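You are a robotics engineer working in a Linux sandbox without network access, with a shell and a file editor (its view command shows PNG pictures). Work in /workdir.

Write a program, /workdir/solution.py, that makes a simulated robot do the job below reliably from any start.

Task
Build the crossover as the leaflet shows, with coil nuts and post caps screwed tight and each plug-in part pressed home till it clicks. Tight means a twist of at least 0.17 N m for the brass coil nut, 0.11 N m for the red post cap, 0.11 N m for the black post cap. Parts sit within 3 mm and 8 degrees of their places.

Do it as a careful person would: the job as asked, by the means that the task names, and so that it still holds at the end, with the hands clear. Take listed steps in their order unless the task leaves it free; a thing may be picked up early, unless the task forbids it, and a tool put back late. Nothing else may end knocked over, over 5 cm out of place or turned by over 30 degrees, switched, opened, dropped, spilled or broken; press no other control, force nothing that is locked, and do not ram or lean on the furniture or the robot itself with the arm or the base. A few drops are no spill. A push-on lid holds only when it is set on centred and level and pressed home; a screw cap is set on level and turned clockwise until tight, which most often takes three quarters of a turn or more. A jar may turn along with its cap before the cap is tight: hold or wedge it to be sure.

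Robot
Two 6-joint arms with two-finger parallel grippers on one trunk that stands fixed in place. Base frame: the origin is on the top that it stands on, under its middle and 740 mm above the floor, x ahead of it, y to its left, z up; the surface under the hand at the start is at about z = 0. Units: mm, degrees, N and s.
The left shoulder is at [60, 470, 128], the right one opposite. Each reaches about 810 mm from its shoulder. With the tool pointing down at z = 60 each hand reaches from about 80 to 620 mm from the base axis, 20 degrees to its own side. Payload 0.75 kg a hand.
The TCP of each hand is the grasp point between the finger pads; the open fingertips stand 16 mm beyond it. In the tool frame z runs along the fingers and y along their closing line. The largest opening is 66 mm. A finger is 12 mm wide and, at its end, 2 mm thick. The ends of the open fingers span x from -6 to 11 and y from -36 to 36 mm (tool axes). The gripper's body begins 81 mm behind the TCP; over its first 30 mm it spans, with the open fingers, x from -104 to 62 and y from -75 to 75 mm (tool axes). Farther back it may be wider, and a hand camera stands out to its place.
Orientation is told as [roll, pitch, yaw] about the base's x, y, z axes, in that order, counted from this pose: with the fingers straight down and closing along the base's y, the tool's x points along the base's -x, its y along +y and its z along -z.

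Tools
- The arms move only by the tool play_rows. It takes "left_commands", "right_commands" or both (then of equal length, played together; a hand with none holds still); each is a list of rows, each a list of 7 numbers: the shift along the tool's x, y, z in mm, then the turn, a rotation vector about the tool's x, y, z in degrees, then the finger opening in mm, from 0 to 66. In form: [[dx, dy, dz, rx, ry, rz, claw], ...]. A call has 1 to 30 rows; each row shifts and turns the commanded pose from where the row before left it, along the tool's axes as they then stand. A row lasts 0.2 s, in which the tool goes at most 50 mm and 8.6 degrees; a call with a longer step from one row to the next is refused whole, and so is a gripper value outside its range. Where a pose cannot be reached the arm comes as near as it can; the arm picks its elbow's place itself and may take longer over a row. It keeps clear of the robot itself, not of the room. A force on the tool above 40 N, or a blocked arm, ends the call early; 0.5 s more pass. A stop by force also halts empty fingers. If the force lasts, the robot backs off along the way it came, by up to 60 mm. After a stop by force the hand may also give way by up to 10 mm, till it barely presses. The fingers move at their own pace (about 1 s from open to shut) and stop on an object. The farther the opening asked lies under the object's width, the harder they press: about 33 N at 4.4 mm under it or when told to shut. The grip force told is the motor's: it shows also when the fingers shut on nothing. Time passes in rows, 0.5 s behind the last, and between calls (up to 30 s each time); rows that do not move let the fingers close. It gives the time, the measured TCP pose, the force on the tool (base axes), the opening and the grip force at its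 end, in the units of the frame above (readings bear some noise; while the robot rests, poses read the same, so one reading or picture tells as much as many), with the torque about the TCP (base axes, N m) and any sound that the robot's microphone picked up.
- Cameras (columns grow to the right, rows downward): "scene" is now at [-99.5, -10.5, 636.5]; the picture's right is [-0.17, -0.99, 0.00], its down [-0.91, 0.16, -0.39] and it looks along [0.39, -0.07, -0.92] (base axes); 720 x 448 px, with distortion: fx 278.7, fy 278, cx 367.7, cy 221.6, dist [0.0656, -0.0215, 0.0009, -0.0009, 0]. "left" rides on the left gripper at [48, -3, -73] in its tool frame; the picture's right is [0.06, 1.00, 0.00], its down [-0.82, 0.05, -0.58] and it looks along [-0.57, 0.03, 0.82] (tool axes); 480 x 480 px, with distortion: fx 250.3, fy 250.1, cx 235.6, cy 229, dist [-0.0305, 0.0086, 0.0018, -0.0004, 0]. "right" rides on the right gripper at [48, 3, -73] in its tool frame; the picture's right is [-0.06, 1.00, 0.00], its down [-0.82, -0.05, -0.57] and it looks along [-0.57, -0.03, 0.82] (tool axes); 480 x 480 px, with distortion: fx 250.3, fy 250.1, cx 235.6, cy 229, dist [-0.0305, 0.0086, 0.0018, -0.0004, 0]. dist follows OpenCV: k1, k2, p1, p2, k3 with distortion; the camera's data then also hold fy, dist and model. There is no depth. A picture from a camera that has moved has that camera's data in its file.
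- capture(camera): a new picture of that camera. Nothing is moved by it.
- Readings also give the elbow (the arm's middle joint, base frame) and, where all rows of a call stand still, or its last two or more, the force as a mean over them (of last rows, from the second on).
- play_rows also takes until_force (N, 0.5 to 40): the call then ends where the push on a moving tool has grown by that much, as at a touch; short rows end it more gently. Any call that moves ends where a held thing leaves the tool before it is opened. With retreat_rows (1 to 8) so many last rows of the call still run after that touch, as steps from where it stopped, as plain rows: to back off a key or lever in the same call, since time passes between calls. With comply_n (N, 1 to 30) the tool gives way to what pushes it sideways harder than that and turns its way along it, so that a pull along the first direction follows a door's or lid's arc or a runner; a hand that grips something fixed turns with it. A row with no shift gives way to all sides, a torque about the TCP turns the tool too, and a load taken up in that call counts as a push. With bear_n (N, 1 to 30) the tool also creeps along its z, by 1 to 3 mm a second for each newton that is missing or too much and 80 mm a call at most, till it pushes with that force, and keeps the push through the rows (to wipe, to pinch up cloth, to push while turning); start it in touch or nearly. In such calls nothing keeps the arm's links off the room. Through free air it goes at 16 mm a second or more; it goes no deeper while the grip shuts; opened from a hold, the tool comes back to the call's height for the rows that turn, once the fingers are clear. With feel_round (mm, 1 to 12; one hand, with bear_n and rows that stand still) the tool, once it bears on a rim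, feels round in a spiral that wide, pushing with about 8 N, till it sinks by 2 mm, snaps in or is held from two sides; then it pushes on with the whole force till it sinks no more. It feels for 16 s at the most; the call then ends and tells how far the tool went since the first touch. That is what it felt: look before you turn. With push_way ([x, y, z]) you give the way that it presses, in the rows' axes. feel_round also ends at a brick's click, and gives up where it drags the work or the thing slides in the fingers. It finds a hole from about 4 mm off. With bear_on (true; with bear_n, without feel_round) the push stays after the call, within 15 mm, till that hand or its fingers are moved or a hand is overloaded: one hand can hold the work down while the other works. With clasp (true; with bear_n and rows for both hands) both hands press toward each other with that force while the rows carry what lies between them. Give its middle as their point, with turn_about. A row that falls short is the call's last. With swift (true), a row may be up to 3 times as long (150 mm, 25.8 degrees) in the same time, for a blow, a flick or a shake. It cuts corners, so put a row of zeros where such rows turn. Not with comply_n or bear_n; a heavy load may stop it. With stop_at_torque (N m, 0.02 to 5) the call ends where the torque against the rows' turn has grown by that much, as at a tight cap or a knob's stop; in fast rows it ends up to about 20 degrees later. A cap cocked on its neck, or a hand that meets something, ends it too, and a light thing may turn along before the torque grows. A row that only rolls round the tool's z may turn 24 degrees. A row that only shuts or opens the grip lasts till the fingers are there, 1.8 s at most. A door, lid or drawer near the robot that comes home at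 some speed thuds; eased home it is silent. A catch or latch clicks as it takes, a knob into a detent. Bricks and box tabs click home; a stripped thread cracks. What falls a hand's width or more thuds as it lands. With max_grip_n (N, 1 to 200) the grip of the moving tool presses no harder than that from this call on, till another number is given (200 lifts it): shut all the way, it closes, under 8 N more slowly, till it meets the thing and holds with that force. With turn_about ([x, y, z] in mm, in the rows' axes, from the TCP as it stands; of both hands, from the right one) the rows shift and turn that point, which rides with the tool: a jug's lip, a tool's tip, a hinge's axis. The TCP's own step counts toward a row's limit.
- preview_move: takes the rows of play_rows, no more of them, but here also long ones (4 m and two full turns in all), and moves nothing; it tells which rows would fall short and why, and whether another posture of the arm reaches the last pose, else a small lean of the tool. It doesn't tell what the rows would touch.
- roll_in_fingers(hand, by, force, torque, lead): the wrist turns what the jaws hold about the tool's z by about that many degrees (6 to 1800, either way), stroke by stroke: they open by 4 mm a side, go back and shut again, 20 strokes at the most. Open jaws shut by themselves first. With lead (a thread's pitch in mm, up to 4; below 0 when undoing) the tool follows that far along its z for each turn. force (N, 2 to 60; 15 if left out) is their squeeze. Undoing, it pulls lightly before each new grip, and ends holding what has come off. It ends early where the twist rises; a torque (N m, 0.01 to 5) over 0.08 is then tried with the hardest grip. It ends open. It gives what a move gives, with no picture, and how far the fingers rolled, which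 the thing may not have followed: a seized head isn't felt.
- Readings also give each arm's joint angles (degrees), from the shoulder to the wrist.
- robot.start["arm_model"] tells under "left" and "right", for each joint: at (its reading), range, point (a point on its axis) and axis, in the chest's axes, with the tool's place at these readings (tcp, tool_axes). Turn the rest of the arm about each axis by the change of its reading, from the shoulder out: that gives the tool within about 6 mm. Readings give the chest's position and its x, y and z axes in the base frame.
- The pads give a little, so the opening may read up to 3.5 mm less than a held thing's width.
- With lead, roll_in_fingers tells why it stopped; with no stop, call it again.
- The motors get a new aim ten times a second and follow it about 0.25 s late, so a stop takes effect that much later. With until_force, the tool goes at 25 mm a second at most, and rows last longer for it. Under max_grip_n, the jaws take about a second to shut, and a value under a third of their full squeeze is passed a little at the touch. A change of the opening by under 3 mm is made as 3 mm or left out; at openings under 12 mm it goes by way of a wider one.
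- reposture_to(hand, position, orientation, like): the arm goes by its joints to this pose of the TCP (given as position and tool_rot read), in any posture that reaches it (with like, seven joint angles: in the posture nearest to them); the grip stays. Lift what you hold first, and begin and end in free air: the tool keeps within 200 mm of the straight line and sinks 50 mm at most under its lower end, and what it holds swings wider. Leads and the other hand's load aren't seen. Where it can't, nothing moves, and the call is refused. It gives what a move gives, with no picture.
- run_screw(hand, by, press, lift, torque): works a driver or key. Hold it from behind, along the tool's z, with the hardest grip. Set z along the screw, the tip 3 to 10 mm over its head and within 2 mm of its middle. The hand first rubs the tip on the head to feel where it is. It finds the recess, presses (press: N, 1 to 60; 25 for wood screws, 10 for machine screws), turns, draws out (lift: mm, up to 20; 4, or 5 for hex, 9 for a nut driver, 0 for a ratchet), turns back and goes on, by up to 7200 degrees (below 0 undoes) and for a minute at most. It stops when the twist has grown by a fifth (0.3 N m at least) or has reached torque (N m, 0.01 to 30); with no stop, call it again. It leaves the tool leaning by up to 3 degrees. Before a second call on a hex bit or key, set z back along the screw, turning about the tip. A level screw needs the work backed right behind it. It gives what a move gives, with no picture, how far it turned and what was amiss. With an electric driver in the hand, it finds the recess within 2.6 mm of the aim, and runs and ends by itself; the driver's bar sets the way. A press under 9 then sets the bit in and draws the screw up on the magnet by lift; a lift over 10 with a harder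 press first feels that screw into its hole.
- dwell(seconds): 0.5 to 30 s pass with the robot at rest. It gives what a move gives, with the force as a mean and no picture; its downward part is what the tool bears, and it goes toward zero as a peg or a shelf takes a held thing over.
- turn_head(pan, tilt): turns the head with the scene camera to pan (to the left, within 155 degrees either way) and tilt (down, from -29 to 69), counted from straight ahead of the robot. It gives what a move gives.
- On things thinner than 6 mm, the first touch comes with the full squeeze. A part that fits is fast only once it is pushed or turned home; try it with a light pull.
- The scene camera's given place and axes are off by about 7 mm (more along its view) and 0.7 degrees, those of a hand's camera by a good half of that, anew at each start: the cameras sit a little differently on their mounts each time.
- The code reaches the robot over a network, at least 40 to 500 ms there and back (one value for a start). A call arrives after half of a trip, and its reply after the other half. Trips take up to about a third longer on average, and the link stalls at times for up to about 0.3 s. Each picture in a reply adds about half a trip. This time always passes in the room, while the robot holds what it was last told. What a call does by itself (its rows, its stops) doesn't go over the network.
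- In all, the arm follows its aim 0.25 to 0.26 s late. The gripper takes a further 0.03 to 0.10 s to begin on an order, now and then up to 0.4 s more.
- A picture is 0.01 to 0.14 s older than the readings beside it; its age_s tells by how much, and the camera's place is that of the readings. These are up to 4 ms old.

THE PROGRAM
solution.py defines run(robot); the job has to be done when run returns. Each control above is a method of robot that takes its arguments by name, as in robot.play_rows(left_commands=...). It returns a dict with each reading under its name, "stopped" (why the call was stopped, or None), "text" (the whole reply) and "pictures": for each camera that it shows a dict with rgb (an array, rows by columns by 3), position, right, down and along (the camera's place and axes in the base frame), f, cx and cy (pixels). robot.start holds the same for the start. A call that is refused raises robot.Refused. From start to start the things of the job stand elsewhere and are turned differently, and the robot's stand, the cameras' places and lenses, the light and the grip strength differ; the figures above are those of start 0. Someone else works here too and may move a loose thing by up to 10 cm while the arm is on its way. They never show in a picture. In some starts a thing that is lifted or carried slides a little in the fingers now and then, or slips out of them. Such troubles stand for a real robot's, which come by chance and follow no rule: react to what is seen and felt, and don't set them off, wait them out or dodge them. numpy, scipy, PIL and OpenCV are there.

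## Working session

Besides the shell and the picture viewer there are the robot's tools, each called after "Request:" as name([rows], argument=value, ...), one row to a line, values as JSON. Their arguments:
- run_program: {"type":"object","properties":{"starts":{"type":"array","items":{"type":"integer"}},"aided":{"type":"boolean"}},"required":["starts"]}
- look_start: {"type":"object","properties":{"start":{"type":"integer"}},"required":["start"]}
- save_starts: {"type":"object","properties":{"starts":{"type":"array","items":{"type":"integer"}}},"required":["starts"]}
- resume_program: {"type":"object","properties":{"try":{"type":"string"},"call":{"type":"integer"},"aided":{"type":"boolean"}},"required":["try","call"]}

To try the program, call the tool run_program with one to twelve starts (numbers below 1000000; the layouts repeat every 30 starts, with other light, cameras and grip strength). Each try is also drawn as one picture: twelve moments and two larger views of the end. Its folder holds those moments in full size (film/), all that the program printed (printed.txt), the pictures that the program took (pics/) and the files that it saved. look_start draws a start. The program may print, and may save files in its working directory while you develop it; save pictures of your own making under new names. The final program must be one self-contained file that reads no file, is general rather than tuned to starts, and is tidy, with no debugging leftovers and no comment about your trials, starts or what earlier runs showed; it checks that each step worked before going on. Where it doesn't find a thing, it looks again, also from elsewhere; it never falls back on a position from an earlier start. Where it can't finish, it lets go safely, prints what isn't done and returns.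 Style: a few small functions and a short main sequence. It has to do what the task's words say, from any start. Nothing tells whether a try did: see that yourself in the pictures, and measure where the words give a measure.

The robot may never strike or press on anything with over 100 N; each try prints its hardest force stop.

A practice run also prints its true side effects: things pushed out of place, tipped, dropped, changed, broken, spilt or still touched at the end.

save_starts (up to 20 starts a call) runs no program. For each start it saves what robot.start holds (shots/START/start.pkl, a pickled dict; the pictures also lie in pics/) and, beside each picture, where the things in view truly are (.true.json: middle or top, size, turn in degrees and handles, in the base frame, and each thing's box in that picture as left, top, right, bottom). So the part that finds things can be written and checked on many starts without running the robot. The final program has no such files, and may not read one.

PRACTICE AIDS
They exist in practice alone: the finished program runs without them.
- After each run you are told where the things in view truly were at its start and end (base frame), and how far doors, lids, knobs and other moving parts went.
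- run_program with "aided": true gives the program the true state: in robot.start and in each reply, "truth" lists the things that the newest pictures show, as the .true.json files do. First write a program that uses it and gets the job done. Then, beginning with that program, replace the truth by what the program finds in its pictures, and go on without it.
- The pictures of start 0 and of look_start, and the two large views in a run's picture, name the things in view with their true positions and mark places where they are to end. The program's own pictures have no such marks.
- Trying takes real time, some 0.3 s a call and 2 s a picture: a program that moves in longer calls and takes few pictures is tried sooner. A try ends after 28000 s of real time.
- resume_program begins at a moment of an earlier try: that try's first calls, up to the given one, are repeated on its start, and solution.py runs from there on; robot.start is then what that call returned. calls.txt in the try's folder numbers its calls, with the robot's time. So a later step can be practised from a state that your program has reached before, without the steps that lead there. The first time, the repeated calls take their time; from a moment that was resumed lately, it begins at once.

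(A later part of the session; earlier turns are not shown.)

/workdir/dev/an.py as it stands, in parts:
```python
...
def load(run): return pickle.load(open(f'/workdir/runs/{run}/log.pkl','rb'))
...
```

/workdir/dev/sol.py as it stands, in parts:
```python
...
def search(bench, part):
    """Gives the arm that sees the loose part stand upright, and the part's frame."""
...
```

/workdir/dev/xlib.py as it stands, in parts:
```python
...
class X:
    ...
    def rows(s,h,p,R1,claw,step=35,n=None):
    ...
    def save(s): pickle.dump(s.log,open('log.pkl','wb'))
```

Request:
run_program(starts=[215,218,220,222,224,225,226,229,235,237,239,210])

```text
start 215: the program ran to its end; ended at 1154 s after 601 calls; force stops 0; side effects: none; picture: runs/039_start215/film.png
truly, at the start (base frame, mm): large coil middle [409.0, 330.0, 18.0], turned -92.0 degrees; small coil middle [406.0, 242.0, 15.0], turned -92.0 degrees; brass coil nut middle [337.0, 331.0, 12.0], turned -92.0 degrees; brass coil nut middle [334.0, 251.0, 12.0], turned -92.0 degrees; blue plug-in capacitor middle [396.0, -282.0, 37.0], turned -85.0 degrees; red capacitor middle [272.0, -292.0, 32.0], turned -85.0 degrees; yellow capacitor middle [334.0, -287.0, 27.0], turned -85.0 degrees; white resistor middle [390.0, -202.0, 25.0], turned -85.0 degrees; green resistor middle [266.0, -212.0, 24.0], turned -85.0 degrees; orange fuse middle [328.0, -207.0, 27.0], turned -85.0 degrees; red post cap middle [274.0, 253.0, 15.0], turned -92.0 degrees; black post cap middle [278.0, 333.0, 15.0], turned -92.0 degrees; crossover board middle [340.0, 25.0, 29.0], turned -90.0 degrees; grey parts tray middle [331.0, -247.0, 10.0], turned -85.0 degrees; blue parts tray middle [348.0, 290.0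, 7.0], turned -92.0 degrees; crossover leaflet middle [595.0, 43.0, 133.0], turned -94.0 degrees
truly, at the end (base frame, mm): large coil middle [373.0, 114.0, 35.0], turned -93.0 degrees; small coil middle [373.0, -63.0, 32.0], turned -93.0 degrees; brass coil nut middle [374.0, 115.0, 54.0], turned -112.0 degrees; brass coil nut middle [373.0, -63.0, 48.0], turned -110.0 degrees; blue plug-in capacitor middle [389.0, 49.0, 40.0], turned -90.0 degrees; green resistor middle [285.0, -3.0, 27.0], turned -90.0 degrees; orange fuse middle [285.0, -63.0, 30.0], turned -90.0 degrees; red post cap middle [286.0, 132.0, 40.0], turned -93.0 degrees; black post cap middle [286.0, 75.0, 40.0], turned -92.0 degrees; grey parts tray middle [331.0, -247.0, 10.0], turned -85.0 degrees; blue parts tray middle [348.0, 290.0, 7.0], turned -92.0 degrees; red grille cloth middle [436.0, 507.0, 21.0], its own corners [[453.0, 596.0, 1.0], [517.0, 499.0, 1.0], [337.0, 453.0, 1.0], [368.0, 501.0, 37.0]], 23% lying open; crossover board middle [337.0, 27.0, 29.0], turned -90.0 degrees; crossover leaflet middle [595.0, 43.0, 133.0], turned -94.0 degrees
The crossover is built.

start 218: the program ran to its end; ended at 1292 s after 710 calls; force stops 0; side effects: none; picture: runs/039_start218/film.png
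truly, at the start (base frame, mm): large coil middle [396.0, 289.0, 18.0], turned -83.0 degrees; small coil middle [407.0, 202.0, 15.0], turned -83.0 degrees; brass coil nut middle [325.0, 278.0, 12.0], turned -83.0 degrees; brass coil nut middle [334.0, 199.0, 12.0], turned -83.0 degrees; blue plug-in capacitor middle [398.0, -323.0, 37.0], turned -84.0 degrees; red capacitor middle [275.0, -337.0, 32.0], turned -84.0 degrees; yellow capacitor middle [336.0, -330.0, 27.0], turned -84.0 degrees; white resistor middle [389.0, -244.0, 25.0], turned -84.0 degrees; green resistor middle [266.0, -258.0, 24.0], turned -84.0 degrees; orange fuse middle [328.0, -251.0, 27.0], turned -84.0 degrees; red post cap middle [275.0, 192.0, 15.0], turned -83.0 degrees; black post cap middle [265.0, 271.0, 15.0], turned -83.0 degrees; crossover board middle [340.0, -25.0, 29.0], turned -90.0 degrees; blue parts tray middle [342.0, 240.0, 7.0], turned -83.0 degrees; grey parts tray middle [332.0, -291.0, 10.0], turned -84.0 degrees; crossover leaflet middle [604.0, -35.0, 133.0], turned -87.0 degrees
truly, at the end (base frame, mm): large coil middle [374.0, 65.0, 35.0], turned -83.0 degrees; small coil middle [375.0, -115.0, 32.0], turned -81.0 degrees; brass coil nut middle [375.0, 64.0, 54.0], turned -98.0 degrees; brass coil nut middle [375.0, -114.0, 48.0], turned -90.0 degrees; blue plug-in capacitor middle [391.0, -2.0, 40.0], turned -90.0 degrees; red capacitor middle [391.0, -54.0, 35.0], turned -90.0 degrees; yellow capacitor middle [339.0, -3.0, 30.0], turned -90.0 degrees; white resistor middle [339.0, -54.0, 28.0], turned -90.0 degrees; green resistor middle [287.0, -55.0, 27.0], turned -90.0 degrees; orange fuse middle [287.0, -115.0, 29.0], turned -90.0 degrees; red post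 cap middle [287.0, 81.0, 40.0], turned -63.0 degrees; black post cap middle [287.0, 24.0, 40.0], turned -66.0 degrees; grey parts tray middle [332.0, -291.0, 10.0], turned -84.0 degrees; blue parts tray middle [342.0, 240.0, 7.0], turned -83.0 degrees; red grille cloth middle [436.0, 457.0, 21.0], its own corners [[453.0, 546.0, 1.0], [517.0, 450.0, 1.0], [337.0, 403.0, 1.0], [367.0, 451.0, 37.0]], 23% lying open; crossover board middle [339.0, -24.0, 29.0], turned -90.0 degrees
The crossover is built.

start 220: the program ran to its end; ended at 1157 s after 615 calls; force stops 0; side effects: none; picture: runs/039_start220/film.png
truly, at the start (base frame, mm): large coil middle [367.0, 339.0, 18.0], turned -90.0 degrees; small coil middle [367.0, 251.0, 15.0], turned -90.0 degrees; brass coil nut middle [295.0, 337.0, 12.0], turned -90.0 degrees; brass coil nut middle [295.0, 257.0, 12.0], turned -90.0 degrees; blue plug-in capacitor middle [339.0, -288.0, 37.0], turned -93.0 degrees; red capacitor middle [215.0, -281.0, 32.0], turned -93.0 degrees; yellow capacitor middle [277.0, -285.0, 27.0], turned -93.0 degrees; white resistor middle [343.0, -208.0, 25.0], turned -93.0 degrees; green resistor middle [219.0, -201.0, 24.0], turned -93.0 degrees; orange fuse middle [281.0, -205.0, 27.0], turned -93.0 degrees; red post cap middle [235.0, 257.0, 15.0], turned -90.0 degrees; black post cap middle [235.0, 337.0, 15.0], turned -90.0 degrees; blue parts tray middle [307.0, 297.0, 7.0], turned -90.0 degrees; grey parts tray middle [279.0, -245.0, 10.0], turned -93.0 degrees; crossover board middle [290.0, 25.0, 29.0], turned -90.0 degrees; crossover leaflet middle [551.0, 108.0, 133.0], turned -91.0 degrees
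truly, at the end (base frame, mm): large coil middle [323.0, 115.0, 35.0], turned -90.0 degrees; small coil middle [324.0, -65.0, 32.0], turned -91.0 degrees; brass coil nut middle [324.0, 114.0, 54.0], turned -20.0 degrees; brass coil nut middle [324.0, -64.0, 48.0], turned -110.0 degrees; blue plug-in capacitor middle [340.0, 48.0, 40.0], turned -90.0 degrees; red capacitor middle [340.0, -4.0, 35.0], turned -90.0 degrees; yellow capacitor middle [288.0, 48.0, 30.0], turned -90.0 degrees; white resistor middle [288.0, -4.0, 28.0], turned -90.0 degrees; green resistor middle [236.0, -4.0, 27.0], turned -90.0 degrees; orange fuse middle [236.0, -65.0, 30.0], turned -90.0 degrees; red post cap middle [236.0, 131.0, 40.0], turned -90.0 degrees; black post cap middle [236.0, 74.0, 40.0], turned -110.0 degrees; blue parts tray middle [307.0, 297.0, 7.0], turned -90.0 degrees; grey parts tray middle [280.0, -244.0, 10.0], turned -93.0 degrees; red grille cloth middle [386.0, 507.0, 21.0], its own corners [[403.0, 596.0, 1.0], [467.0, 500.0, 1.0], [287.0, 453.0, 1.0], [317.0, 501.0, 37.0]], 23% lying open; crossover board middle [288.0, 26.0, 29.0], turned -90.0 degrees
The crossover is built.

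start 222: the program ran to its end; ended at 1221 s after 555 calls; force stops 0; side effects: none; picture: runs/039_start222/film.png
truly, at the start (base frame, mm): large coil middle [350.0, 327.0, 18.0], turned -90.0 degrees; small coil middle [350.0, 239.0, 15.0], turned -90.0 degrees; brass coil nut middle [278.0, 325.0, 12.0], turned -90.0 degrees; brass coil nut middle [278.0, 245.0, 12.0], turned -90.0 degrees; blue plug-in capacitor middle [345.0, -304.0, 37.0], turned -104.0 degrees; red capacitor middle [225.0, -275.0, 32.0], turned -104.0 degrees; yellow capacitor middle [285.0, -290.0, 27.0], turned -104.0 degrees; white resistor middle [364.0, -226.0, 25.0], turned -104.0 degrees; green resistor middle [243.0, -197.0, 24.0], turned -104.0 degrees; orange fuse middle [304.0, -212.0, 27.0], turned -104.0 degrees; red post cap middle [218.0, 245.0, 15.0], turned -90.0 degrees; black post cap middle [218.0, 325.0, 15.0], turned -90.0 degrees; grey parts tray middle [294.0, -251.0, 10.0], turned -104.0 degrees; crossover board middle [290.0, 25.0, 29.0], turned -90.0 degrees; crossover leaflet middle [544.0, 48.0, 133.0], turned -91.0 degrees; blue parts tray middle [290.0, 285.0, 7.0], turned -90.0 degrees
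truly, at the end (base frame, mm): large coil middle [323.0, 114.0, 35.0], turned -90.0 degrees; small coil middle [323.0, -65.0, 32.0], turned -91.0 degrees; brass coil nut middle [324.0, 113.0, 54.0], turned -105.0 degrees; brass coil nut middle [324.0, -65.0, 48.0], turned -106.0 degrees; blue plug-in capacitor middle [340.0, 47.0, 40.0], turned -90.0 degrees; red capacitor middle [340.0, -5.0, 35.0], turned -90.0 degrees; yellow capacitor middle [288.0, 47.0, 30.0], turned -90.0 degrees; white resistor middle [288.0, -5.0, 28.0], turned -90.0 degrees; green resistor middle [236.0, -5.0, 27.0], turned -90.0 degrees; orange fuse middle [236.0, -65.0, 30.0], turned -90.0 degrees; red post cap middle [236.0, 130.0, 40.0], turned -90.0 degrees; black post cap middle [236.0, 73.0, 40.0], turned -90.0 degrees; grey parts tray middle [295.0, -250.0, 10.0], turned -104.0 degrees; blue parts tray middle [290.0, 285.0, 7.0], turned -90.0 degrees; red grille cloth middle [386.0, 507.0, 21.0], its own corners [[403.0, 596.0, 1.0], [467.0, 499.0, 1.0], [287.0, 453.0, 1.0], [318.0, 501.0, 37.0]], 23% lying open; crossover board middle [288.0, 25.0, 29.0], turned -90.0 degrees
The crossover is built.

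start 224: the program ran to its end; ended at 1157 s after 648 calls; force stops 0; side effects: none; picture: runs/039_start224/film.png
truly, at the start (base frame, mm): large coil middle [398.0, 290.0, 18.0], turned -84.0 degrees; small coil middle [407.0, 202.0, 15.0], turned -84.0 degrees; brass coil nut middle [327.0, 280.0, 12.0], turned -84.0 degrees; brass coil nut middle [335.0, 201.0, 12.0], turned -84.0 degrees; blue plug-in capacitor middle [403.0, -346.0, 37.0], turned -94.0 degrees; red capacitor middle [279.0, -339.0, 32.0], turned -94.0 degrees; yellow capacitor middle [341.0, -343.0, 27.0], turned -94.0 degrees; white resistor middle [408.0, -267.0, 25.0], turned -94.0 degrees; green resistor middle [285.0, -259.0, 24.0], turned -94.0 degrees; orange fuse middle [346.0, -263.0, 27.0], turned -94.0 degrees; red post cap middle [276.0, 194.0, 15.0], turned -84.0 degrees; black post cap middle [267.0, 274.0, 15.0], turned -84.0 degrees; crossover board middle [340.0, -25.0, 29.0], turned -90.0 degrees; blue parts tray middle [343.0, 242.0, 7.0], turned -84.0 degrees; grey parts tray middle [344.0, -303.0, 10.0], turned -94.0 degrees; crossover leaflet middle [602.0, -56.0, 133.0], turned -89.0 degrees
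truly, at the end (base frame, mm): large coil middle [372.0, 66.0, 35.0], turned -84.0 degrees; small coil middle [374.0, -113.0, 32.0], turned -76.0 degrees; brass coil nut middle [372.0, 65.0, 54.0], turned -100.0 degrees; brass coil nut middle [374.0, -113.0, 48.0], turned -96.0 degrees; blue plug-in capacitor middle [389.0, -1.0, 40.0], turned -89.0 degrees; red capacitor middle [390.0, -53.0, 35.0], turned -89.0 degrees; yellow capacitor middle [337.0, -1.0, 30.0], turned -89.0 degrees; white resistor middle [338.0, -54.0, 28.0], turned -89.0 degrees; green resistor middle [286.0, -54.0, 27.0], turned -89.0 degrees; orange fuse middle [286.0, -114.0, 30.0], turned -89.0 degrees; red post cap middle [284.0, 81.0, 40.0], turned -83.0 degrees; black post cap middle [285.0, 24.0, 40.0], turned -84.0 degrees; grey parts tray middle [344.0, -303.0, 10.0], turned -94.0 degrees; blue parts tray middle [343.0, 242.0, 7.0], turned -84.0 degrees; red grille cloth middle [436.0, 457.0, 21.0], its own corners [[453.0, 546.0, 1.0], [517.0, 450.0, 1.0], [337.0, 403.0, 1.0], [367.0, 451.0, 37.0]], 23% lying open; crossover board middle [337.0, -23.0, 29.0], turned -89.0 degrees
The crossover is built.

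start 225: the program ran to its end; ended at 981 s after 539 calls; force stops 0; side effects: none; picture: runs/039_start225/film.png
truly, at the start (base frame, mm): large coil middle [317.0, 331.0, 18.0], turned -94.0 degrees; small coil middle [312.0, 243.0, 15.0], turned -94.0 degrees; brass coil nut middle [245.0, 333.0, 12.0], turned -94.0 degrees; brass coil nut middle [241.0, 253.0, 12.0], turned -94.0 degrees; blue plug-in capacitor middle [282.0, -315.0, 37.0], turned -98.0 degrees; red capacitor middle [159.0, -298.0, 32.0], turned -98.0 degrees; yellow capacitor middle [220.0, -307.0, 27.0], turned -98.0 degrees; white resistor middle [293.0, -236.0, 25.0], turned -98.0 degrees; green resistor middle [170.0, -219.0, 24.0], turned -98.0 degrees; orange fuse middle [231.0, -227.0, 27.0], turned -98.0 degrees; red post cap middle [181.0, 257.0, 15.0], turned -94.0 degrees; black post cap middle [186.0, 337.0, 15.0], turned -94.0 degrees; grey parts tray middle [226.0, -267.0, 10.0], turned -98.0 degrees; crossover board middle [240.0, 25.0, 29.0], turned -90.0 degrees; crossover leaflet middle [499.0, 47.0, 133.0], turned -87.0 degrees; blue parts tray middle [255.0, 293.0, 7.0], turned -94.0 degrees
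truly, at the end (base frame, mm): large coil middle [274.0, 114.0, 35.0], turned -94.0 degrees; small coil middle [275.0, -65.0, 32.0], turned -100.0 degrees; brass coil nut middle [275.0, 114.0, 54.0], turned -120.0 degrees; brass coil nut middle [275.0, -64.0, 48.0], turned -111.0 degrees; blue plug-in capacitor middle [291.0, 47.0, 40.0], turned -90.0 degrees; red capacitor middle [291.0, -5.0, 35.0], turned -90.0 degrees; yellow capacitor middle [239.0, 47.0, 30.0], turned -90.0 degrees; white resistor middle [239.0, -4.0, 28.0], turned -90.0 degrees; green resistor middle [187.0, -5.0, 27.0], turned -90.0 degrees; orange fuse middle [187.0, -65.0, 30.0], turned -90.0 degrees; red post cap middle [187.0, 130.0, 40.0], turned -94.0 degrees; black post cap middle [187.0, 73.0, 40.0], turned -94.0 degrees; blue parts tray middle [255.0, 292.0, 7.0], turned -94.0 degrees; grey parts tray middle [226.0, -267.0, 10.0], turned -98.0 degrees; red grille cloth middle [336.0, 507.0, 21.0], its own corners [[353.0, 596.0, 1.0], [417.0, 499.0, 1.0], [237.0, 453.0, 1.0], [268.0, 501.0, 37.0]], 23% lying open; crossover board middle [239.0, 26.0, 29.0], turned -90.0 degrees
The crossover is built.

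start 226: the program ran to its end; ended at 1056 s after 595 calls; force stops 0; side effects: none; picture: runs/039_start226/film.png
truly, at the start (base frame, mm): large coil middle [400.0, 327.0, 18.0], turned -90.0 degrees; small coil middle [400.0, 239.0, 15.0], turned -90.0 degrees; brass coil nut middle [328.0, 325.0, 12.0], turned -90.0 degrees; brass coil nut middle [328.0, 245.0, 12.0], turned -90.0 degrees; blue plug-in capacitor middle [387.0, -287.0, 37.0], turned -93.0 degrees; red capacitor middle [263.0, -281.0, 32.0], turned -93.0 degrees; yellow capacitor middle [325.0, -284.0, 27.0], turned -93.0 degrees; white resistor middle [390.0, -207.0, 25.0], turned -93.0 degrees; green resistor middle [266.0, -201.0, 24.0], turned -93.0 degrees; orange fuse middle [328.0, -204.0, 27.0], turned -93.0 degrees; red post cap middle [268.0, 245.0, 15.0], turned -90.0 degrees; black post cap middle [268.0, 325.0, 15.0], turned -90.0 degrees; grey parts tray middle [327.0, -244.0, 10.0], turned -93.0 degrees; blue parts tray middle [340.0, 285.0, 7.0], turned -90.0 degrees; crossover board middle [340.0, 25.0, 29.0], turned -90.0 degrees; crossover leaflet middle [601.0, 71.0, 133.0], turned -86.0 degrees
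truly, at the end (base frame, mm): large coil middle [375.0, 113.0, 35.0], turned -91.0 degrees; small coil middle [375.0, -65.0, 32.0], turned -90.0 degrees; brass coil nut middle [375.0, 113.0, 54.0], turned -107.0 degrees; brass coil nut middle [374.0, -65.0, 48.0], turned -109.0 degrees; blue plug-in capacitor middle [391.0, 46.0, 40.0], turned -90.0 degrees; red capacitor middle [391.0, -5.0, 35.0], turned -90.0 degrees; yellow capacitor middle [339.0, 47.0, 30.0], turned -90.0 degrees; white resistor middle [339.0, -5.0, 28.0], turned -90.0 degrees; green resistor middle [287.0, -5.0, 27.0], turned -90.0 degrees; orange fuse middle [286.0, -65.0, 29.0], turned -90.0 degrees; red post cap middle [288.0, 130.0, 40.0], turned -131.0 degrees; black post cap middle [287.0, 73.0, 40.0], turned -90.0 degrees; grey parts tray middle [327.0, -244.0, 10.0], turned -92.0 degrees; blue parts tray middle [340.0, 285.0, 7.0], turned -90.0 degrees; red grille cloth middle [436.0, 507.0, 21.0], its own corners [[453.0, 596.0, 1.0], [517.0, 500.0, 1.0], [337.0, 453.0, 1.0], [367.0, 501.0, 37.0]], 23% lying open; crossover board middle [339.0, 25.0, 29.0], turned -90.0 degrees
truly, parts that move: brown shipping carton left wall turns from 90 (shut) to 0 (open) degrees: 2 at the start, 2 to 2 on the way, 2 at the end
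The crossover is built.

start 229: the program ran to its end; ended at 1304 s after 593 calls; force stops 0; side effects: none; picture: runs/039_start229/film.png
truly, at the start (base frame, mm): large coil middle [368.0, 326.0, 18.0], turned -94.0 degrees; small coil middle [362.0, 238.0, 15.0], turned -94.0 degrees; brass coil nut middle [296.0, 328.0, 12.0], turned -94.0 degrees; brass coil nut middle [291.0, 249.0, 12.0], turned -94.0 degrees; blue plug-in capacitor middle [331.0, -326.0, 37.0], turned -106.0 degrees; red capacitor middle [212.0, -291.0, 32.0], turned -106.0 degrees; yellow capacitor middle [271.0, -309.0, 27.0], turned -106.0 degrees; white resistor middle [353.0, -250.0, 25.0], turned -106.0 degrees; green resistor middle [234.0, -215.0, 24.0], turned -106.0 degrees; orange fuse middle [294.0, -232.0, 27.0], turned -106.0 degrees; red post cap middle [231.0, 253.0, 15.0], turned -94.0 degrees; black post cap middle [236.0, 332.0, 15.0], turned -94.0 degrees; crossover board middle [290.0, 25.0, 29.0], turned -90.0 degrees; blue parts tray middle [305.0, 288.0, 7.0], turned -94.0 degrees; grey parts tray middle [283.0, -270.0, 10.0], turned -106.0 degrees; crossover leaflet middle [556.0, 72.0, 133.0], turned -90.0 degrees
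truly, at the end (base frame, mm): large coil middle [325.0, 114.0, 35.0], turned -95.0 degrees; small coil middle [325.0, -65.0, 32.0], turned -95.0 degrees; brass coil nut middle [325.0, 114.0, 54.0], turned -114.0 degrees; brass coil nut middle [325.0, -64.0, 48.0], turned -112.0 degrees; blue plug-in capacitor middle [341.0, 48.0, 40.0], turned -90.0 degrees; red capacitor middle [341.0, -5.0, 35.0], turned -90.0 degrees; yellow capacitor middle [289.0, 47.0, 30.0], turned -90.0 degrees; white resistor middle [289.0, -5.0, 28.0], turned -90.0 degrees; green resistor middle [237.0, -5.0, 27.0], turned -90.0 degrees; orange fuse middle [237.0, -65.0, 30.0], turned -90.0 degrees; red post cap middle [237.0, 131.0, 40.0], turned -94.0 degrees; black post cap middle [237.0, 74.0, 40.0], turned -94.0 degrees; grey parts tray middle [283.0, -271.0, 10.0], turned -107.0 degrees; blue parts tray middle [305.0, 288.0, 7.0], turned -94.0 degrees; red grille cloth middle [386.0, 507.0, 21.0], its own corners [[403.0, 596.0, 1.0], [467.0, 500.0, 1.0], [287.0, 453.0, 1.0], [317.0, 501.0, 37.0]], 23% lying open; crossover board middle [289.0, 26.0, 29.0], turned -90.0 degrees
The crossover is built.

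start 235: the program ran to its end; ended at 1108 s after 641 calls; force stops 0; side effects: none; picture: runs/039_start235/film.png
truly, at the start (base frame, mm): large coil middle [319.0, 341.0, 18.0], turned -86.0 degrees; small coil middle [325.0, 253.0, 15.0], turned -86.0 degrees; brass coil nut middle [248.0, 334.0, 12.0], turned -86.0 degrees; brass coil nut middle [253.0, 254.0, 12.0], turned -86.0 degrees; blue plug-in capacitor middle [281.0, -275.0, 37.0], turned -90.0 degrees; red capacitor middle [157.0, -274.0, 32.0], turned -90.0 degrees; yellow capacitor middle [219.0, -275.0, 27.0], turned -90.0 degrees; white resistor middle [281.0, -195.0, 25.0], turned -90.0 degrees; green resistor middle [157.0, -194.0, 24.0], turned -90.0 degrees; orange fuse middle [219.0, -195.0, 27.0], turned -90.0 degrees; red post cap middle [193.0, 250.0, 15.0], turned -86.0 degrees; black post cap middle [188.0, 330.0, 15.0], turned -86.0 degrees; blue parts tray middle [262.0, 295.0, 7.0], turned -86.0 degrees; crossover leaflet middle [511.0, 28.0, 133.0], turned -90.0 degrees; crossover board middle [240.0, 25.0, 29.0], turned -90.0 degrees; grey parts tray middle [219.0, -235.0, 10.0], turned -90.0 degrees
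truly, at the end (base frame, mm): large coil middle [274.0, 115.0, 35.0], turned -87.0 degrees; small coil middle [275.0, -64.0, 32.0], turned -85.0 degrees; brass coil nut middle [275.0, 114.0, 54.0], turned -102.0 degrees; brass coil nut middle [275.0, -64.0, 48.0], turned -102.0 degrees; blue plug-in capacitor middle [291.0, 48.0, 40.0], turned -90.0 degrees; red capacitor middle [291.0, -4.0, 35.0], turned -90.0 degrees; yellow capacitor middle [239.0, 48.0, 30.0], turned -90.0 degrees; white resistor middle [239.0, -4.0, 28.0], turned -90.0 degrees; green resistor middle [187.0, -4.0, 27.0], turned -90.0 degrees; orange fuse middle [187.0, -64.0, 30.0], turned -90.0 degrees; red post cap middle [187.0, 131.0, 40.0], turned -86.0 degrees; black post cap middle [187.0, 74.0, 40.0], turned -89.0 degrees; blue parts tray middle [262.0, 295.0, 7.0], turned -86.0 degrees; grey parts tray middle [219.0, -235.0, 10.0], turned -90.0 degrees; red grille cloth middle [336.0, 507.0, 21.0], its own corners [[353.0, 596.0, 1.0], [417.0, 500.0, 1.0], [237.0, 453.0, 1.0], [267.0, 501.0, 37.0]], 23% lying open; crossover board middle [239.0, 26.0, 29.0], turned -90.0 degrees
A step went wrong: the black post cap is no longer where it was.
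The crossover is built.

start 237: the program ran to its end; ended at 1276 s after 624 calls; force stops 0; side effects: none; picture: runs/039_start237/film.png
truly, at the start (base frame, mm): large coil middle [326.0, 278.0, 18.0], turned -90.0 degrees; small coil middle [326.0, 190.0, 15.0], turned -90.0 degrees; brass coil nut middle [254.0, 276.0, 12.0], turned -90.0 degrees; brass coil nut middle [254.0, 196.0, 12.0], turned -90.0 degrees; blue plug-in capacitor middle [309.0, -313.0, 37.0], turned -83.0 degrees; red capacitor middle [186.0, -329.0, 32.0], turned -83.0 degrees; yellow capacitor middle [247.0, -321.0, 27.0], turned -83.0 degrees; white resistor middle [299.0, -233.0, 25.0], turned -83.0 degrees; green resistor middle [176.0, -249.0, 24.0], turned -83.0 degrees; orange fuse middle [237.0, -241.0, 27.0], turned -83.0 degrees; red post cap middle [194.0, 196.0, 15.0], turned -90.0 degrees; black post cap middle [194.0, 276.0, 15.0], turned -90.0 degrees; crossover leaflet middle [508.0, -32.0, 133.0], turned -91.0 degrees; crossover board middle [240.0, -25.0, 29.0], turned -90.0 degrees; blue parts tray middle [266.0, 236.0, 7.0], turned -90.0 degrees; grey parts tray middle [242.0, -281.0, 10.0], turned -83.0 degrees
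truly, at the end (base frame, mm): large coil middle [275.0, 65.0, 35.0], turned -92.0 degrees; small coil middle [272.0, -115.0, 32.0], turned -91.0 degrees; brass coil nut middle [275.0, 64.0, 54.0], turned -120.0 degrees; brass coil nut middle [273.0, -114.0, 48.0], turned -110.0 degrees; blue plug-in capacitor middle [290.0, -3.0, 40.0], turned -91.0 degrees; red capacitor middle [290.0, -55.0, 35.0], turned -91.0 degrees; yellow capacitor middle [238.0, -2.0, 30.0], turned -91.0 degrees; white resistor middle [238.0, -54.0, 28.0], turned -91.0 degrees; green resistor middle [186.0, -53.0, 27.0], turned -91.0 degrees; orange fuse middle [185.0, -113.0, 30.0], turned -91.0 degrees; red post cap middle [187.0, 82.0, 40.0], turned -88.0 degrees; black post cap middle [187.0, 25.0, 40.0], turned -90.0 degrees; blue parts tray middle [266.0, 236.0, 7.0], turned -90.0 degrees; grey parts tray middle [243.0, -279.0, 10.0], turned -83.0 degrees; red grille cloth middle [336.0, 457.0, 21.0], its own corners [[353.0, 546.0, 1.0], [417.0, 450.0, 1.0], [237.0, 403.0, 1.0], [267.0, 451.0, 37.0]], 23% lying open; crossover board middle [238.0, -24.0, 29.0], turned -91.0 degrees
A step went wrong: the red post cap is no longer where it was.
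The crossover is built.

start 239: the program ran to its end; ended at 1058 s after 618 calls; force stops 0; side effects: none; picture: runs/039_start239/film.png
truly, at the start (base frame, mm): large coil middle [350.0, 327.0, 18.0], turned -90.0 degrees; small coil middle [350.0, 239.0, 15.0], turned -90.0 degrees; brass coil nut middle [278.0, 325.0, 12.0], turned -90.0 degrees; brass coil nut middle [278.0, 245.0, 12.0], turned -90.0 degrees; blue plug-in capacitor middle [344.0, -300.0, 37.0], turned -90.0 degrees; red capacitor middle [220.0, -300.0, 32.0], turned -90.0 degrees; yellow capacitor middle [282.0, -300.0, 27.0], turned -90.0 degrees; white resistor middle [344.0, -220.0, 25.0], turned -90.0 degrees; green resistor middle [220.0, -220.0, 24.0], turned -90.0 degrees; orange fuse middle [282.0, -220.0, 27.0], turned -90.0 degrees; red post cap middle [218.0, 245.0, 15.0], turned -90.0 degrees; black post cap middle [218.0, 325.0, 15.0], turned -90.0 degrees; crossover board middle [290.0, 25.0, 29.0], turned -90.0 degrees; grey parts tray middle [282.0, -260.0, 10.0], turned -90.0 degrees; crossover leaflet middle [556.0, -30.0, 133.0], turned -92.0 degrees; blue parts tray middle [290.0, 285.0, 7.0], turned -90.0 degrees
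truly, at the end (base frame, mm): large coil middle [325.0, 115.0, 35.0], turned -90.0 degrees; small coil middle [325.0, -65.0, 32.0], turned -90.0 degrees; brass coil nut middle [325.0, -64.0, 48.0], turned -107.0 degrees; brass coil nut middle [325.0, 114.0, 54.0], turned -108.0 degrees; blue plug-in capacitor middle [341.0, 48.0, 40.0], turned -90.0 degrees; red capacitor middle [341.0, -4.0, 35.0], turned -90.0 degrees; yellow capacitor middle [289.0, 48.0, 30.0], turned -90.0 degrees; white resistor middle [289.0, -4.0, 28.0], turned -90.0 degrees; green resistor middle [237.0, -4.0, 27.0], turned -90.0 degrees; orange fuse middle [237.0, -64.0, 30.0], turned -90.0 degrees; red post cap middle [237.0, 131.0, 40.0], turned -90.0 degrees; black post cap middle [237.0, 74.0, 40.0], turned -90.0 degrees; grey parts tray middle [282.0, -260.0, 10.0], turned -90.0 degrees; blue parts tray middle [290.0, 285.0, 7.0], turned -90.0 degrees; red grille cloth middle [386.0, 507.0, 21.0], its own corners [[403.0, 596.0, 1.0], [467.0, 499.0, 1.0], [287.0, 453.0, 1.0], [318.0, 501.0, 37.0]], 23% lying open; crossover board middle [289.0, 26.0, 29.0], turned -90.0 degrees
The crossover is built.

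start 210: the program ran to its end; ended at 1053 s after 573 calls; force stops 0; side effects: none; picture: runs/039_start210/film.png
truly, at the start (base frame, mm): large coil middle [359.0, 322.0, 18.0], turned -93.0 degrees; small coil middle [355.0, 234.0, 15.0], turned -93.0 degrees; brass coil nut middle [287.0, 323.0, 12.0], turned -93.0 degrees; brass coil nut middle [283.0, 243.0, 12.0], turned -93.0 degrees; blue plug-in capacitor middle [338.0, -288.0, 37.0], turned -86.0 degrees; red capacitor middle [215.0, -296.0, 32.0], turned -86.0 degrees; yellow capacitor middle [276.0, -292.0, 27.0], turned -86.0 degrees; white resistor middle [333.0, -208.0, 25.0], turned -86.0 degrees; green resistor middle [209.0, -216.0, 24.0], turned -86.0 degrees; orange fuse middle [271.0, -212.0, 27.0], turned -86.0 degrees; red post cap middle [223.0, 246.0, 15.0], turned -93.0 degrees; black post cap middle [227.0, 326.0, 15.0], turned -93.0 degrees; crossover board middle [290.0, 25.0, 29.0], turned -90.0 degrees; blue parts tray middle [297.0, 283.0, 7.0], turned -93.0 degrees; crossover leaflet middle [554.0, 11.0, 133.0], turned -89.0 degrees; grey parts tray middle [274.0, -252.0, 10.0], turned -86.0 degrees
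truly, at the end (base frame, mm): large coil middle [324.0, 114.0, 35.0], turned -93.0 degrees; small coil middle [324.0, -65.0, 32.0], turned -94.0 degrees; brass coil nut middle [324.0, 114.0, 54.0], turned -110.0 degrees; brass coil nut middle [325.0, -64.0, 48.0], turned -108.0 degrees; blue plug-in capacitor middle [340.0, 48.0, 40.0], turned -90.0 degrees; red capacitor middle [341.0, -4.0, 35.0], turned -90.0 degrees; yellow capacitor middle [288.0, 47.0, 30.0], turned -90.0 degrees; white resistor middle [288.0, -5.0, 28.0], turned -90.0 degrees; green resistor middle [236.0, -5.0, 27.0], turned -90.0 degrees; orange fuse middle [237.0, -65.0, 30.0], turned -90.0 degrees; red post cap middle [236.0, 131.0, 40.0], turned -93.0 degrees; black post cap middle [236.0, 74.0, 40.0], turned -93.0 degrees; grey parts tray middle [275.0, -252.0, 10.0], turned -86.0 degrees; blue parts tray middle [297.0, 283.0, 7.0], turned -93.0 degrees; red grille cloth middle [386.0, 507.0, 21.0], its own corners [[403.0, 596.0, 1.0], [467.0, 500.0, 1.0], [287.0, 453.0, 1.0], [317.0, 501.0, 37.0]], 23% lying open; crossover board middle [288.0, 26.0, 29.0], turned -90.0 degrees
The crossover is built.
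```

```bash
cd /workdir; cp solution.py dev/final_v8.py; ls runs/039_start218 runs/039_start218/film; head -20 runs/039_start218/calls.txt | cut -c1-250; sed -n 150,175p runs/039_start218/calls.txt | cut -c1-250
```

```text
runs/039_start218:
calls.txt
film
film.png
pics
printed.txt
solution.py

runs/039_start218/film:
00_0s.png
01_46s.png
02_98s.png
03_140s.png
04_200s.png
05_310s.png
06_431s.png
07_670s.png
08_787s.png
09_922s.png
10_1137s.png
11_1292s.png
1 3.3 s play_rows
2 6.0 s play_rows
3 6.2 s capture
4 9.7 s play_rows
5 9.9 s capture
6 12.3 s play_rows
7 12.5 s capture
8 15.6 s play_rows
9 15.8 s capture
10 18.9 s play_rows
11 19.1 s capture
12 21.5 s play_rows
13 21.7 s capture
14 25.2 s play_rows
15 25.4 s capture
16 29.5 s play_rows
17 39.7 s play_rows
18 39.9 s capture
19 42.3 s play_rows
20 42.5 s capture
150 278.4 s play_rows
151 279.9 s play_rows
152 281.4 s play_rows
153 285.5 s play_rows
154 286.4 s play_rows
155 287.7 s play_rows
156 291.6 s play_rows
157 291.8 s capture
158 293.5 s play_rows
159 295.0 s play_rows
160 296.5 s play_rows
161 298.0 s play_rows
162 299.3 s play_rows
163 303.4 s play_rows
164 304.4 s play_rows
165 305.7 s play_rows
166 309.6 s play_rows
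167 309.8 s capture
168 311.4 s play_rows
169 313.0 s play_rows
170 314.7 s play_rows
171 316.3 s play_rows
172 317.8 s play_rows
173 319.5 s play_rows
174 320.8 s play_rows
175 324.9 s play_rows
```

View /workdir/runs/039_start215/film.png

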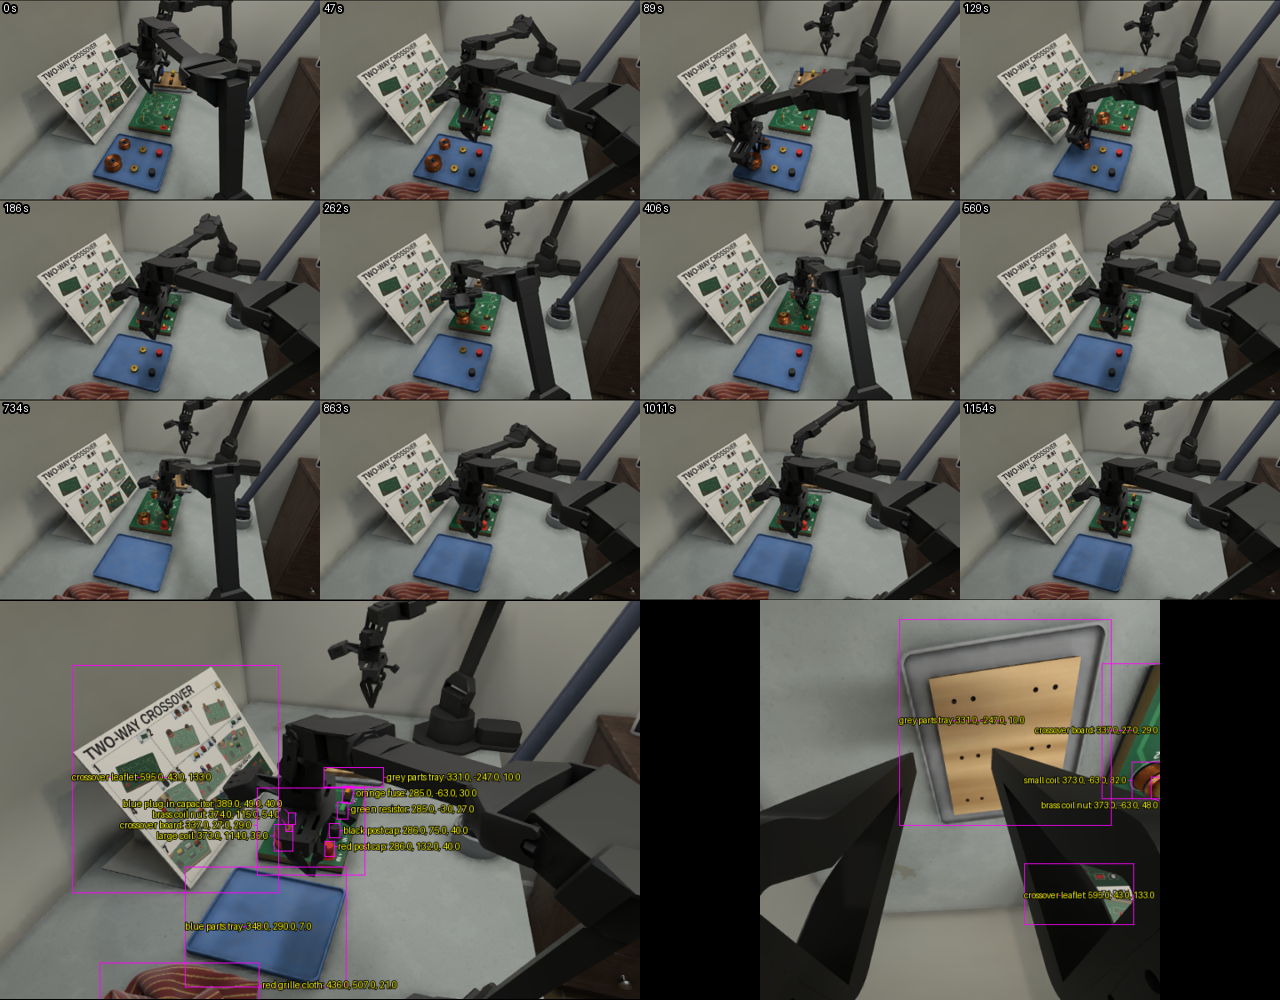

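```bash
cd /workdir; ls runs/039_start215/pics | tail -12; python3 - <<'E'
from PIL import Image
import glob
fs=sorted(glob.glob('/workdir/runs/039_start215/pics/*.png')+glob.glob('/workdir/runs/039_start215/pics/*.jpg'))[-2:]
ims=[Image.open(f).convert('RGB').resize((720,720),Image.LANCZOS) for f in fs]
W=Image.new('RGB',(720*len(ims),720))
for i,m in enumerate(ims): W.paste(m,(720*i,0))
W.save('/tmp/last215.png'); print(fs)
E
```

```text
637_right.json
637_right.png
639_right.json
639_right.png
642_right.json
642_right.png
644_right.json
644_right.png
648_right.json
648_right.png
650_right.json
650_right.png
['/workdir/runs/039_start215/pics/648_right.png', '/workdir/runs/039_start215/pics/650_right.png']
```

View /tmp/last215.png

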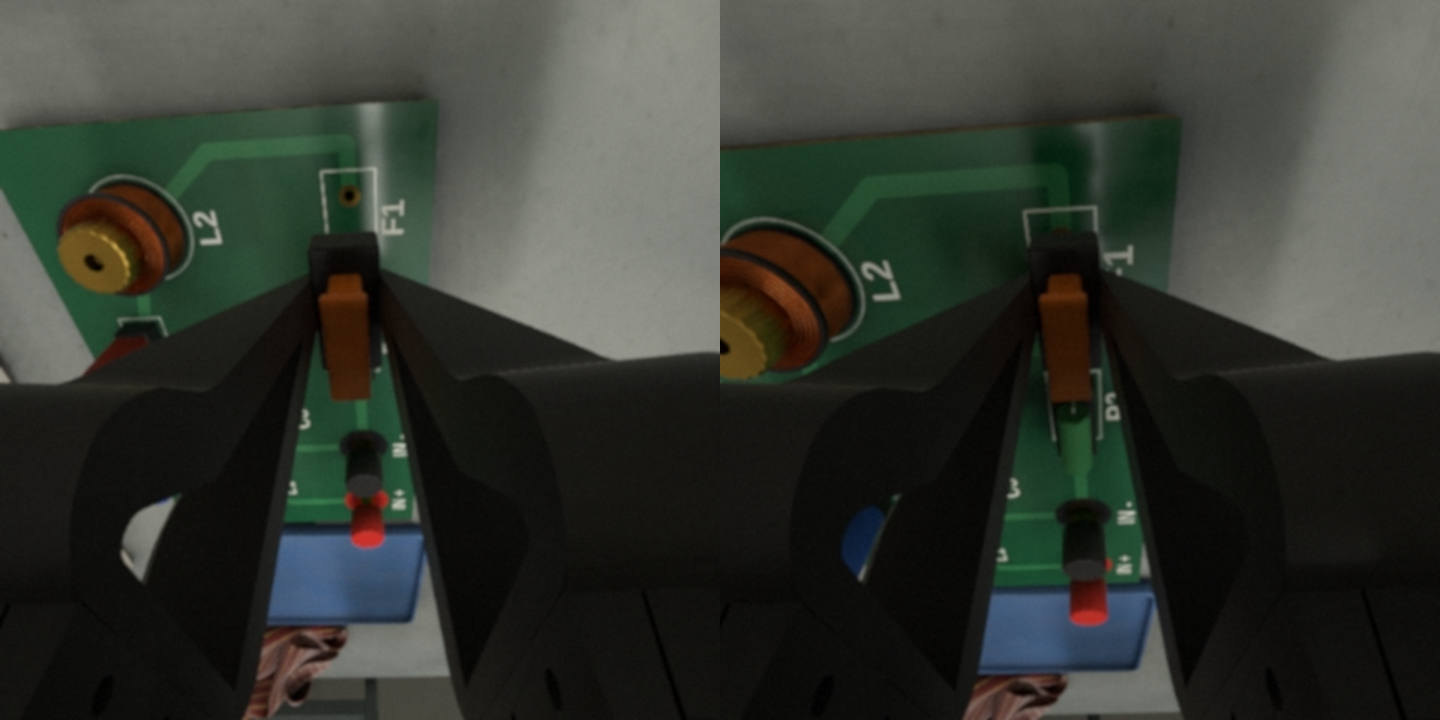

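```bash
cd /workdir; for s in 151 157 163 172 176 178; do echo "== $s"; python3 - <<E
import re
L=open('runs/038_start$s/printed.txt').read().split('\n')
cur=None;rows=[]
for l in L:
    if l.startswith('MARK'):
        if rows: print(cur,' '.join(rows))
        cur=l.split()[1];rows=[]
    m=re.search(r'roll (-?\d+) to (-?\d+) .* Mz (\S+) gap (\S+) (\S+)',l)
    if m: rows.append('%s:%s'%(m.group(1),m.group(3)))
E
done
```

```text
== 151
L1thread 214:0.07 319:0.04 320:0.06 320:0.03 320:0.05 320:0.05 320:0.04 41:-0.09 1:0.15 2:0.13 2:0.18 3:0.11 2:0.02 2:0.05 2:0.18 2:0.16 2:0.24 2:0.28 2:0.29 2:0.31 2:0.33
L2thread 107:0.04 319:0.06 319:0.01 319:0.02 319:0.06 319:0.05 320:0.04 142:-0.14 1:0.15 2:0.18 2:0.2 3:0.24 3:0.26 2:0.22 2:0.2 3:0.14 3:0.13 3:-0.02 3:0.08 2:0.19 2:0.22 2:0.27 2:-0.24 0:0.26 2:0.35
IN+thread 223:-0.01 319:0.03 319:0.07 212:-0.14 0:0.12 2:0.17 2:0.2 3:0.19 2:0.2 2:0.35
IN-thread 226:0.01 319:0.02 319:0.0 210:-0.12 0:0.15 3:0.21 2:0.21 3:0.17 2:0.2 2:0.39
== 157
L1thread 213:-0.04 319:0.06 320:0.02 319:0.05 320:0.04 318:0.04 320:0.05 36:-0.12 0:0.25 2:0.35
L2thread 107:0.02 319:0.02 320:0.02 320:0.05 320:0.0 319:0.06 320:0.04 138:-0.09 0:0.13 2:0.16 3:0.14 2:0.22 3:0.22 2:0.24 2:0.3 2:0.27 3:0.32
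IN+thread 221:0.03 319:0.0 319:0.06 209:-0.15 1:0.13 2:0.15 2:0.17 3:0.21 2:0.2 2:0.18 3:0.17 2:0.28
IN-thread 224:-0.04 320:0.02 320:0.06 210:-0.14 0:0.14 2:0.19 3:0.18 2:0.18 3:0.19 3:0.18 2:0.34
== 163
L1thread 213:0.05 319:0.02 320:0.04 319:0.03 319:0.04 319:0.01 319:0.03 37:-0.14 -0:0.3 2:0.29 2:0.4
L2thread 102:0.05 320:0.02 319:0.04 320:0.06 320:0.05 320:0.01 320:0.01 147:-0.14 0:0.17 2:0.15 2:0.2 2:0.25 3:0.29 2:0.3 2:0.31 2:0.35
IN+thread 222:0.06 319:0.08 320:0.05 214:-0.17 0:0.16 2:0.18 3:0.23 2:0.21 2:0.19 2:0.33
IN-thread 226:-0.01 319:0.02 320:-0.01 214:-0.16 0:0.25 3:0.2 2:0.2 2:0.23 2:0.34
== 172
L1thread 216:0.05 320:0.02 319:0.07 320:0.04 320:0.04 319:0.0 320:0.04 33:-0.12 0:0.33 2:0.38
L2thread 112:0.01 319:0.0 319:0.04 320:0.01 319:0.03 320:0.05 320:0.03 141:-0.1 1:0.12 2:0.12 2:0.13 3:0.14 3:0.04 2:0.05 2:0.14 2:0.17 2:0.18 2:0.21 2:0.23 3:0.3 2:0.32
IN+thread 224:-0.02 320:0.0 319:0.0 210:-0.19 0:0.17 3:0.19 2:0.24 2:0.21 3:0.23 2:0.33
IN-thread 225:0.01 319:0.02 319:0.01 217:-0.23 0:0.17 2:0.24 3:0.19 2:0.23 2:0.36
== 176
L1thread 214:0.04 319:0.02 320:0.03 318:0.03 319:0.05 319:0.04 320:0.04 42:-0.17 1:0.16 2:0.2 3:0.22 2:0.27 2:0.26 3:0.29 3:0.36
L2thread 103:0.03 320:0.04 320:0.03 320:0.02 320:0.02 319:0.04 319:0.03 146:-0.1 1:0.07 2:0.08 2:0.1 2:0.14 3:0.15 2:0.19 2:0.22 3:0.2 2:0.23 2:0.29 2:0.28 2:0.36
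IN+thread 223:0.0 319:0.03 319:0.05 215:-0.18 0:0.17 2:0.17 3:0.19 2:0.37
IN-thread 227:-0.02 320:0.05 320:0.05 210:-0.21 0:0.19 2:0.21 2:0.19 3:0.21 2:0.3
== 178
L1thread 211:0.06 319:0.04 319:0.06 319:0.07 320:0.02 320:0.01 319:0.04 34:-0.12 -0:0.27 2:0.32
L2thread 103:0.07 319:0.03 320:0.02 320:0.06 320:0.02 319:0.05 320:0.05 144:-0.16 1:0.13 2:0.15 2:0.18 2:0.2 2:0.27 3:0.24 2:0.26 2:0.22 3:0.17 3:0.17 3:0.09 2:0.04 3:-0.07 1:0.2 2:-0.39 0:0.13 2:0.2 2:0.27 2:0.4
IN+thread 219:0.03 319:0.06 320:0.02 220:-0.16 0:0.24 2:0.19 3:0.17 2:0.18 2:0.39
IN-thread 223:0.0 320:0.06 320:0.02 199:-0.08 1:0.08 2:0.13 2:0.14 3:0.17 2:0.21 2:0.18 3:0.22 2:0.4
```

```bash
cd /workdir; sed -n 120,160p dev/logwrap.py; cat dev/xnone.py; ls dev/x*.py; python3 - <<'E'
import pickle,glob,numpy as np
for d in sorted(glob.glob('/workdir/runs/038_start*')):
    L=pickle.load(open(d+'/log.pkl','rb'))
    seq={}
    for e in L:
        if e['kind']=='view':
            for t in e['truth'] or []:
                if 'cap' in t['name'].split() or 'nut' in t['name']:
                    key=t['name'][:5]+('' if 'nut' not in t['name'] else '')
                    if 'nut' in t['name']: continue
                    v=(t['yaw'],t['centre'][2])
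                    s=seq.setdefault(key,[])
                    if not s or s[-1]!=v: s.append(v)
    print(d[-3:]); 
    for k,s in seq.items(): print('  ',k,' '.join('%d/%d'%v for v in s))
E
```

```text
    global ROBOT
    ROBOT=Spy(robot)
    for n in TRACE: globals()[n]=traced(globals()[n])
    for n in QUIET: globals()[n]=traced(globals()[n],False)
    for k in FASTEN: FASTEN[k]=globals()[FASTEN[k].__name__]
    return ROBOT
_run=run
def run(robot):
    try: _run(begin(robot))
    except BaseException: traceback.print_exc(file=sys.stdout)
    finally: savelog(); print('\n'*3000)

dev/xcommon.py
dev/xdrop.py
dev/xkeep.py
dev/xlib.py
dev/xmix.py
dev/xnone.py
dev/xprev.py
dev/xrec.py
dev/xshort.py
151
   red p -89/15 -88/86 -88/59 49/43 91/42 135/41 -88/40
   black -89/15 -88/81 -88/59 46/43 87/42 131/41 -88/40
153
   red p -96/15 -96/87 -96/57 32/43 73/42 115/41 -97/40
   black -96/15 -96/83 -96/57 30/43 71/42 112/41 -96/40
154
   red p -90/15 -90/86 -90/60 39/43 79/42 121/41 -129/40
   black -90/15 -90/84 -90/58 37/43 78/42 121/41 -90/40
157
   red p -91/15 -92/85 -93/57 43/43 84/42 125/41 -93/40
   black -91/15 -92/83 -92/55 43/43 83/42 124/41 -92/40
161
   red p -95/15 -95/83 -95/59 43/43 84/42 124/41 -95/40
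   black -95/15 -95/83 -95/59 -96/53 37/43 78/42 118/41 -97/40
163
   red p -92/15 -91/86 -91/59 47/43 89/42 130/41 -91/40
   black -92/15 -92/84 -92/59 43/43 85/42 129/41 -92/40
167
   red p -91/15 -92/88 -92/56 52/43 95/42 138/41 -88/40 -89/40
   black -91/15 -91/86 -92/54 -92/53 47/43 87/42 131/41 -92/40
172
   red p -90/15 -90/87 -90/58 63/43 102/42 141/41 -74/40
   black -90/15 -91/85 -90/59 44/43 86/42 132/41 -94/40
173
   red p -91/15 -91/85 -91/58 47/43 88/42 131/41 -91/40
   black -91/15 -91/82 -91/57 44/43 85/42 129/41 -91/40
174
   red p -90/15 -90/85 -90/57 43/43 84/42 129/41 -90/40 -91/40 -90/40 -91/40
   black -90/15 -90/84 -90/59 40/43 80/42 122/41 -90/40
176
   red p -88/15 -87/87 -87/59 49/43 91/42 135/41 -87/40
   black -88/15 -64/82 -64/59 66/43 104/42 145/41 -72/40
178
   red p -90/15 -89/85 -90/58 51/43 93/42 137/41 -90/40
   black -90/15 -75/82 -75/58 63/43 102/42 140/41 -75/40
```

Request:
save_starts(starts=[215,218,220,222,224,225,226,229,235,237,239,210])

```text
shots/215: start.pkl, pics/000_scene.true.json, pics/000_right.true.json, pics/000_left.true.json
shots/218: start.pkl, pics/000_scene.true.json, pics/000_right.true.json, pics/000_left.true.json
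shots/220: start.pkl, pics/000_scene.true.json, pics/000_right.true.json, pics/000_left.true.json
shots/222: start.pkl, pics/000_scene.true.json, pics/000_right.true.json, pics/000_left.true.json
shots/224: start.pkl, pics/000_scene.true.json, pics/000_right.true.json, pics/000_left.true.json
shots/225: start.pkl, pics/000_scene.true.json, pics/000_right.true.json, pics/000_left.true.json
shots/226: start.pkl, pics/000_scene.true.json, pics/000_right.true.json, pics/000_left.true.json
shots/229: start.pkl, pics/000_scene.true.json, pics/000_right.true.json, pics/000_left.true.json
shots/235: start.pkl, pics/000_scene.true.json, pics/000_right.true.json, pics/000_left.true.json
shots/237: start.pkl, pics/000_scene.true.json, pics/000_right.true.json, pics/000_left.true.json
shots/239: start.pkl, pics/000_scene.true.json, pics/000_right.true.json, pics/000_left.true.json
shots/210: start.pkl, pics/000_scene.true.json, pics/000_right.true.json, pics/000_left.true.json
```

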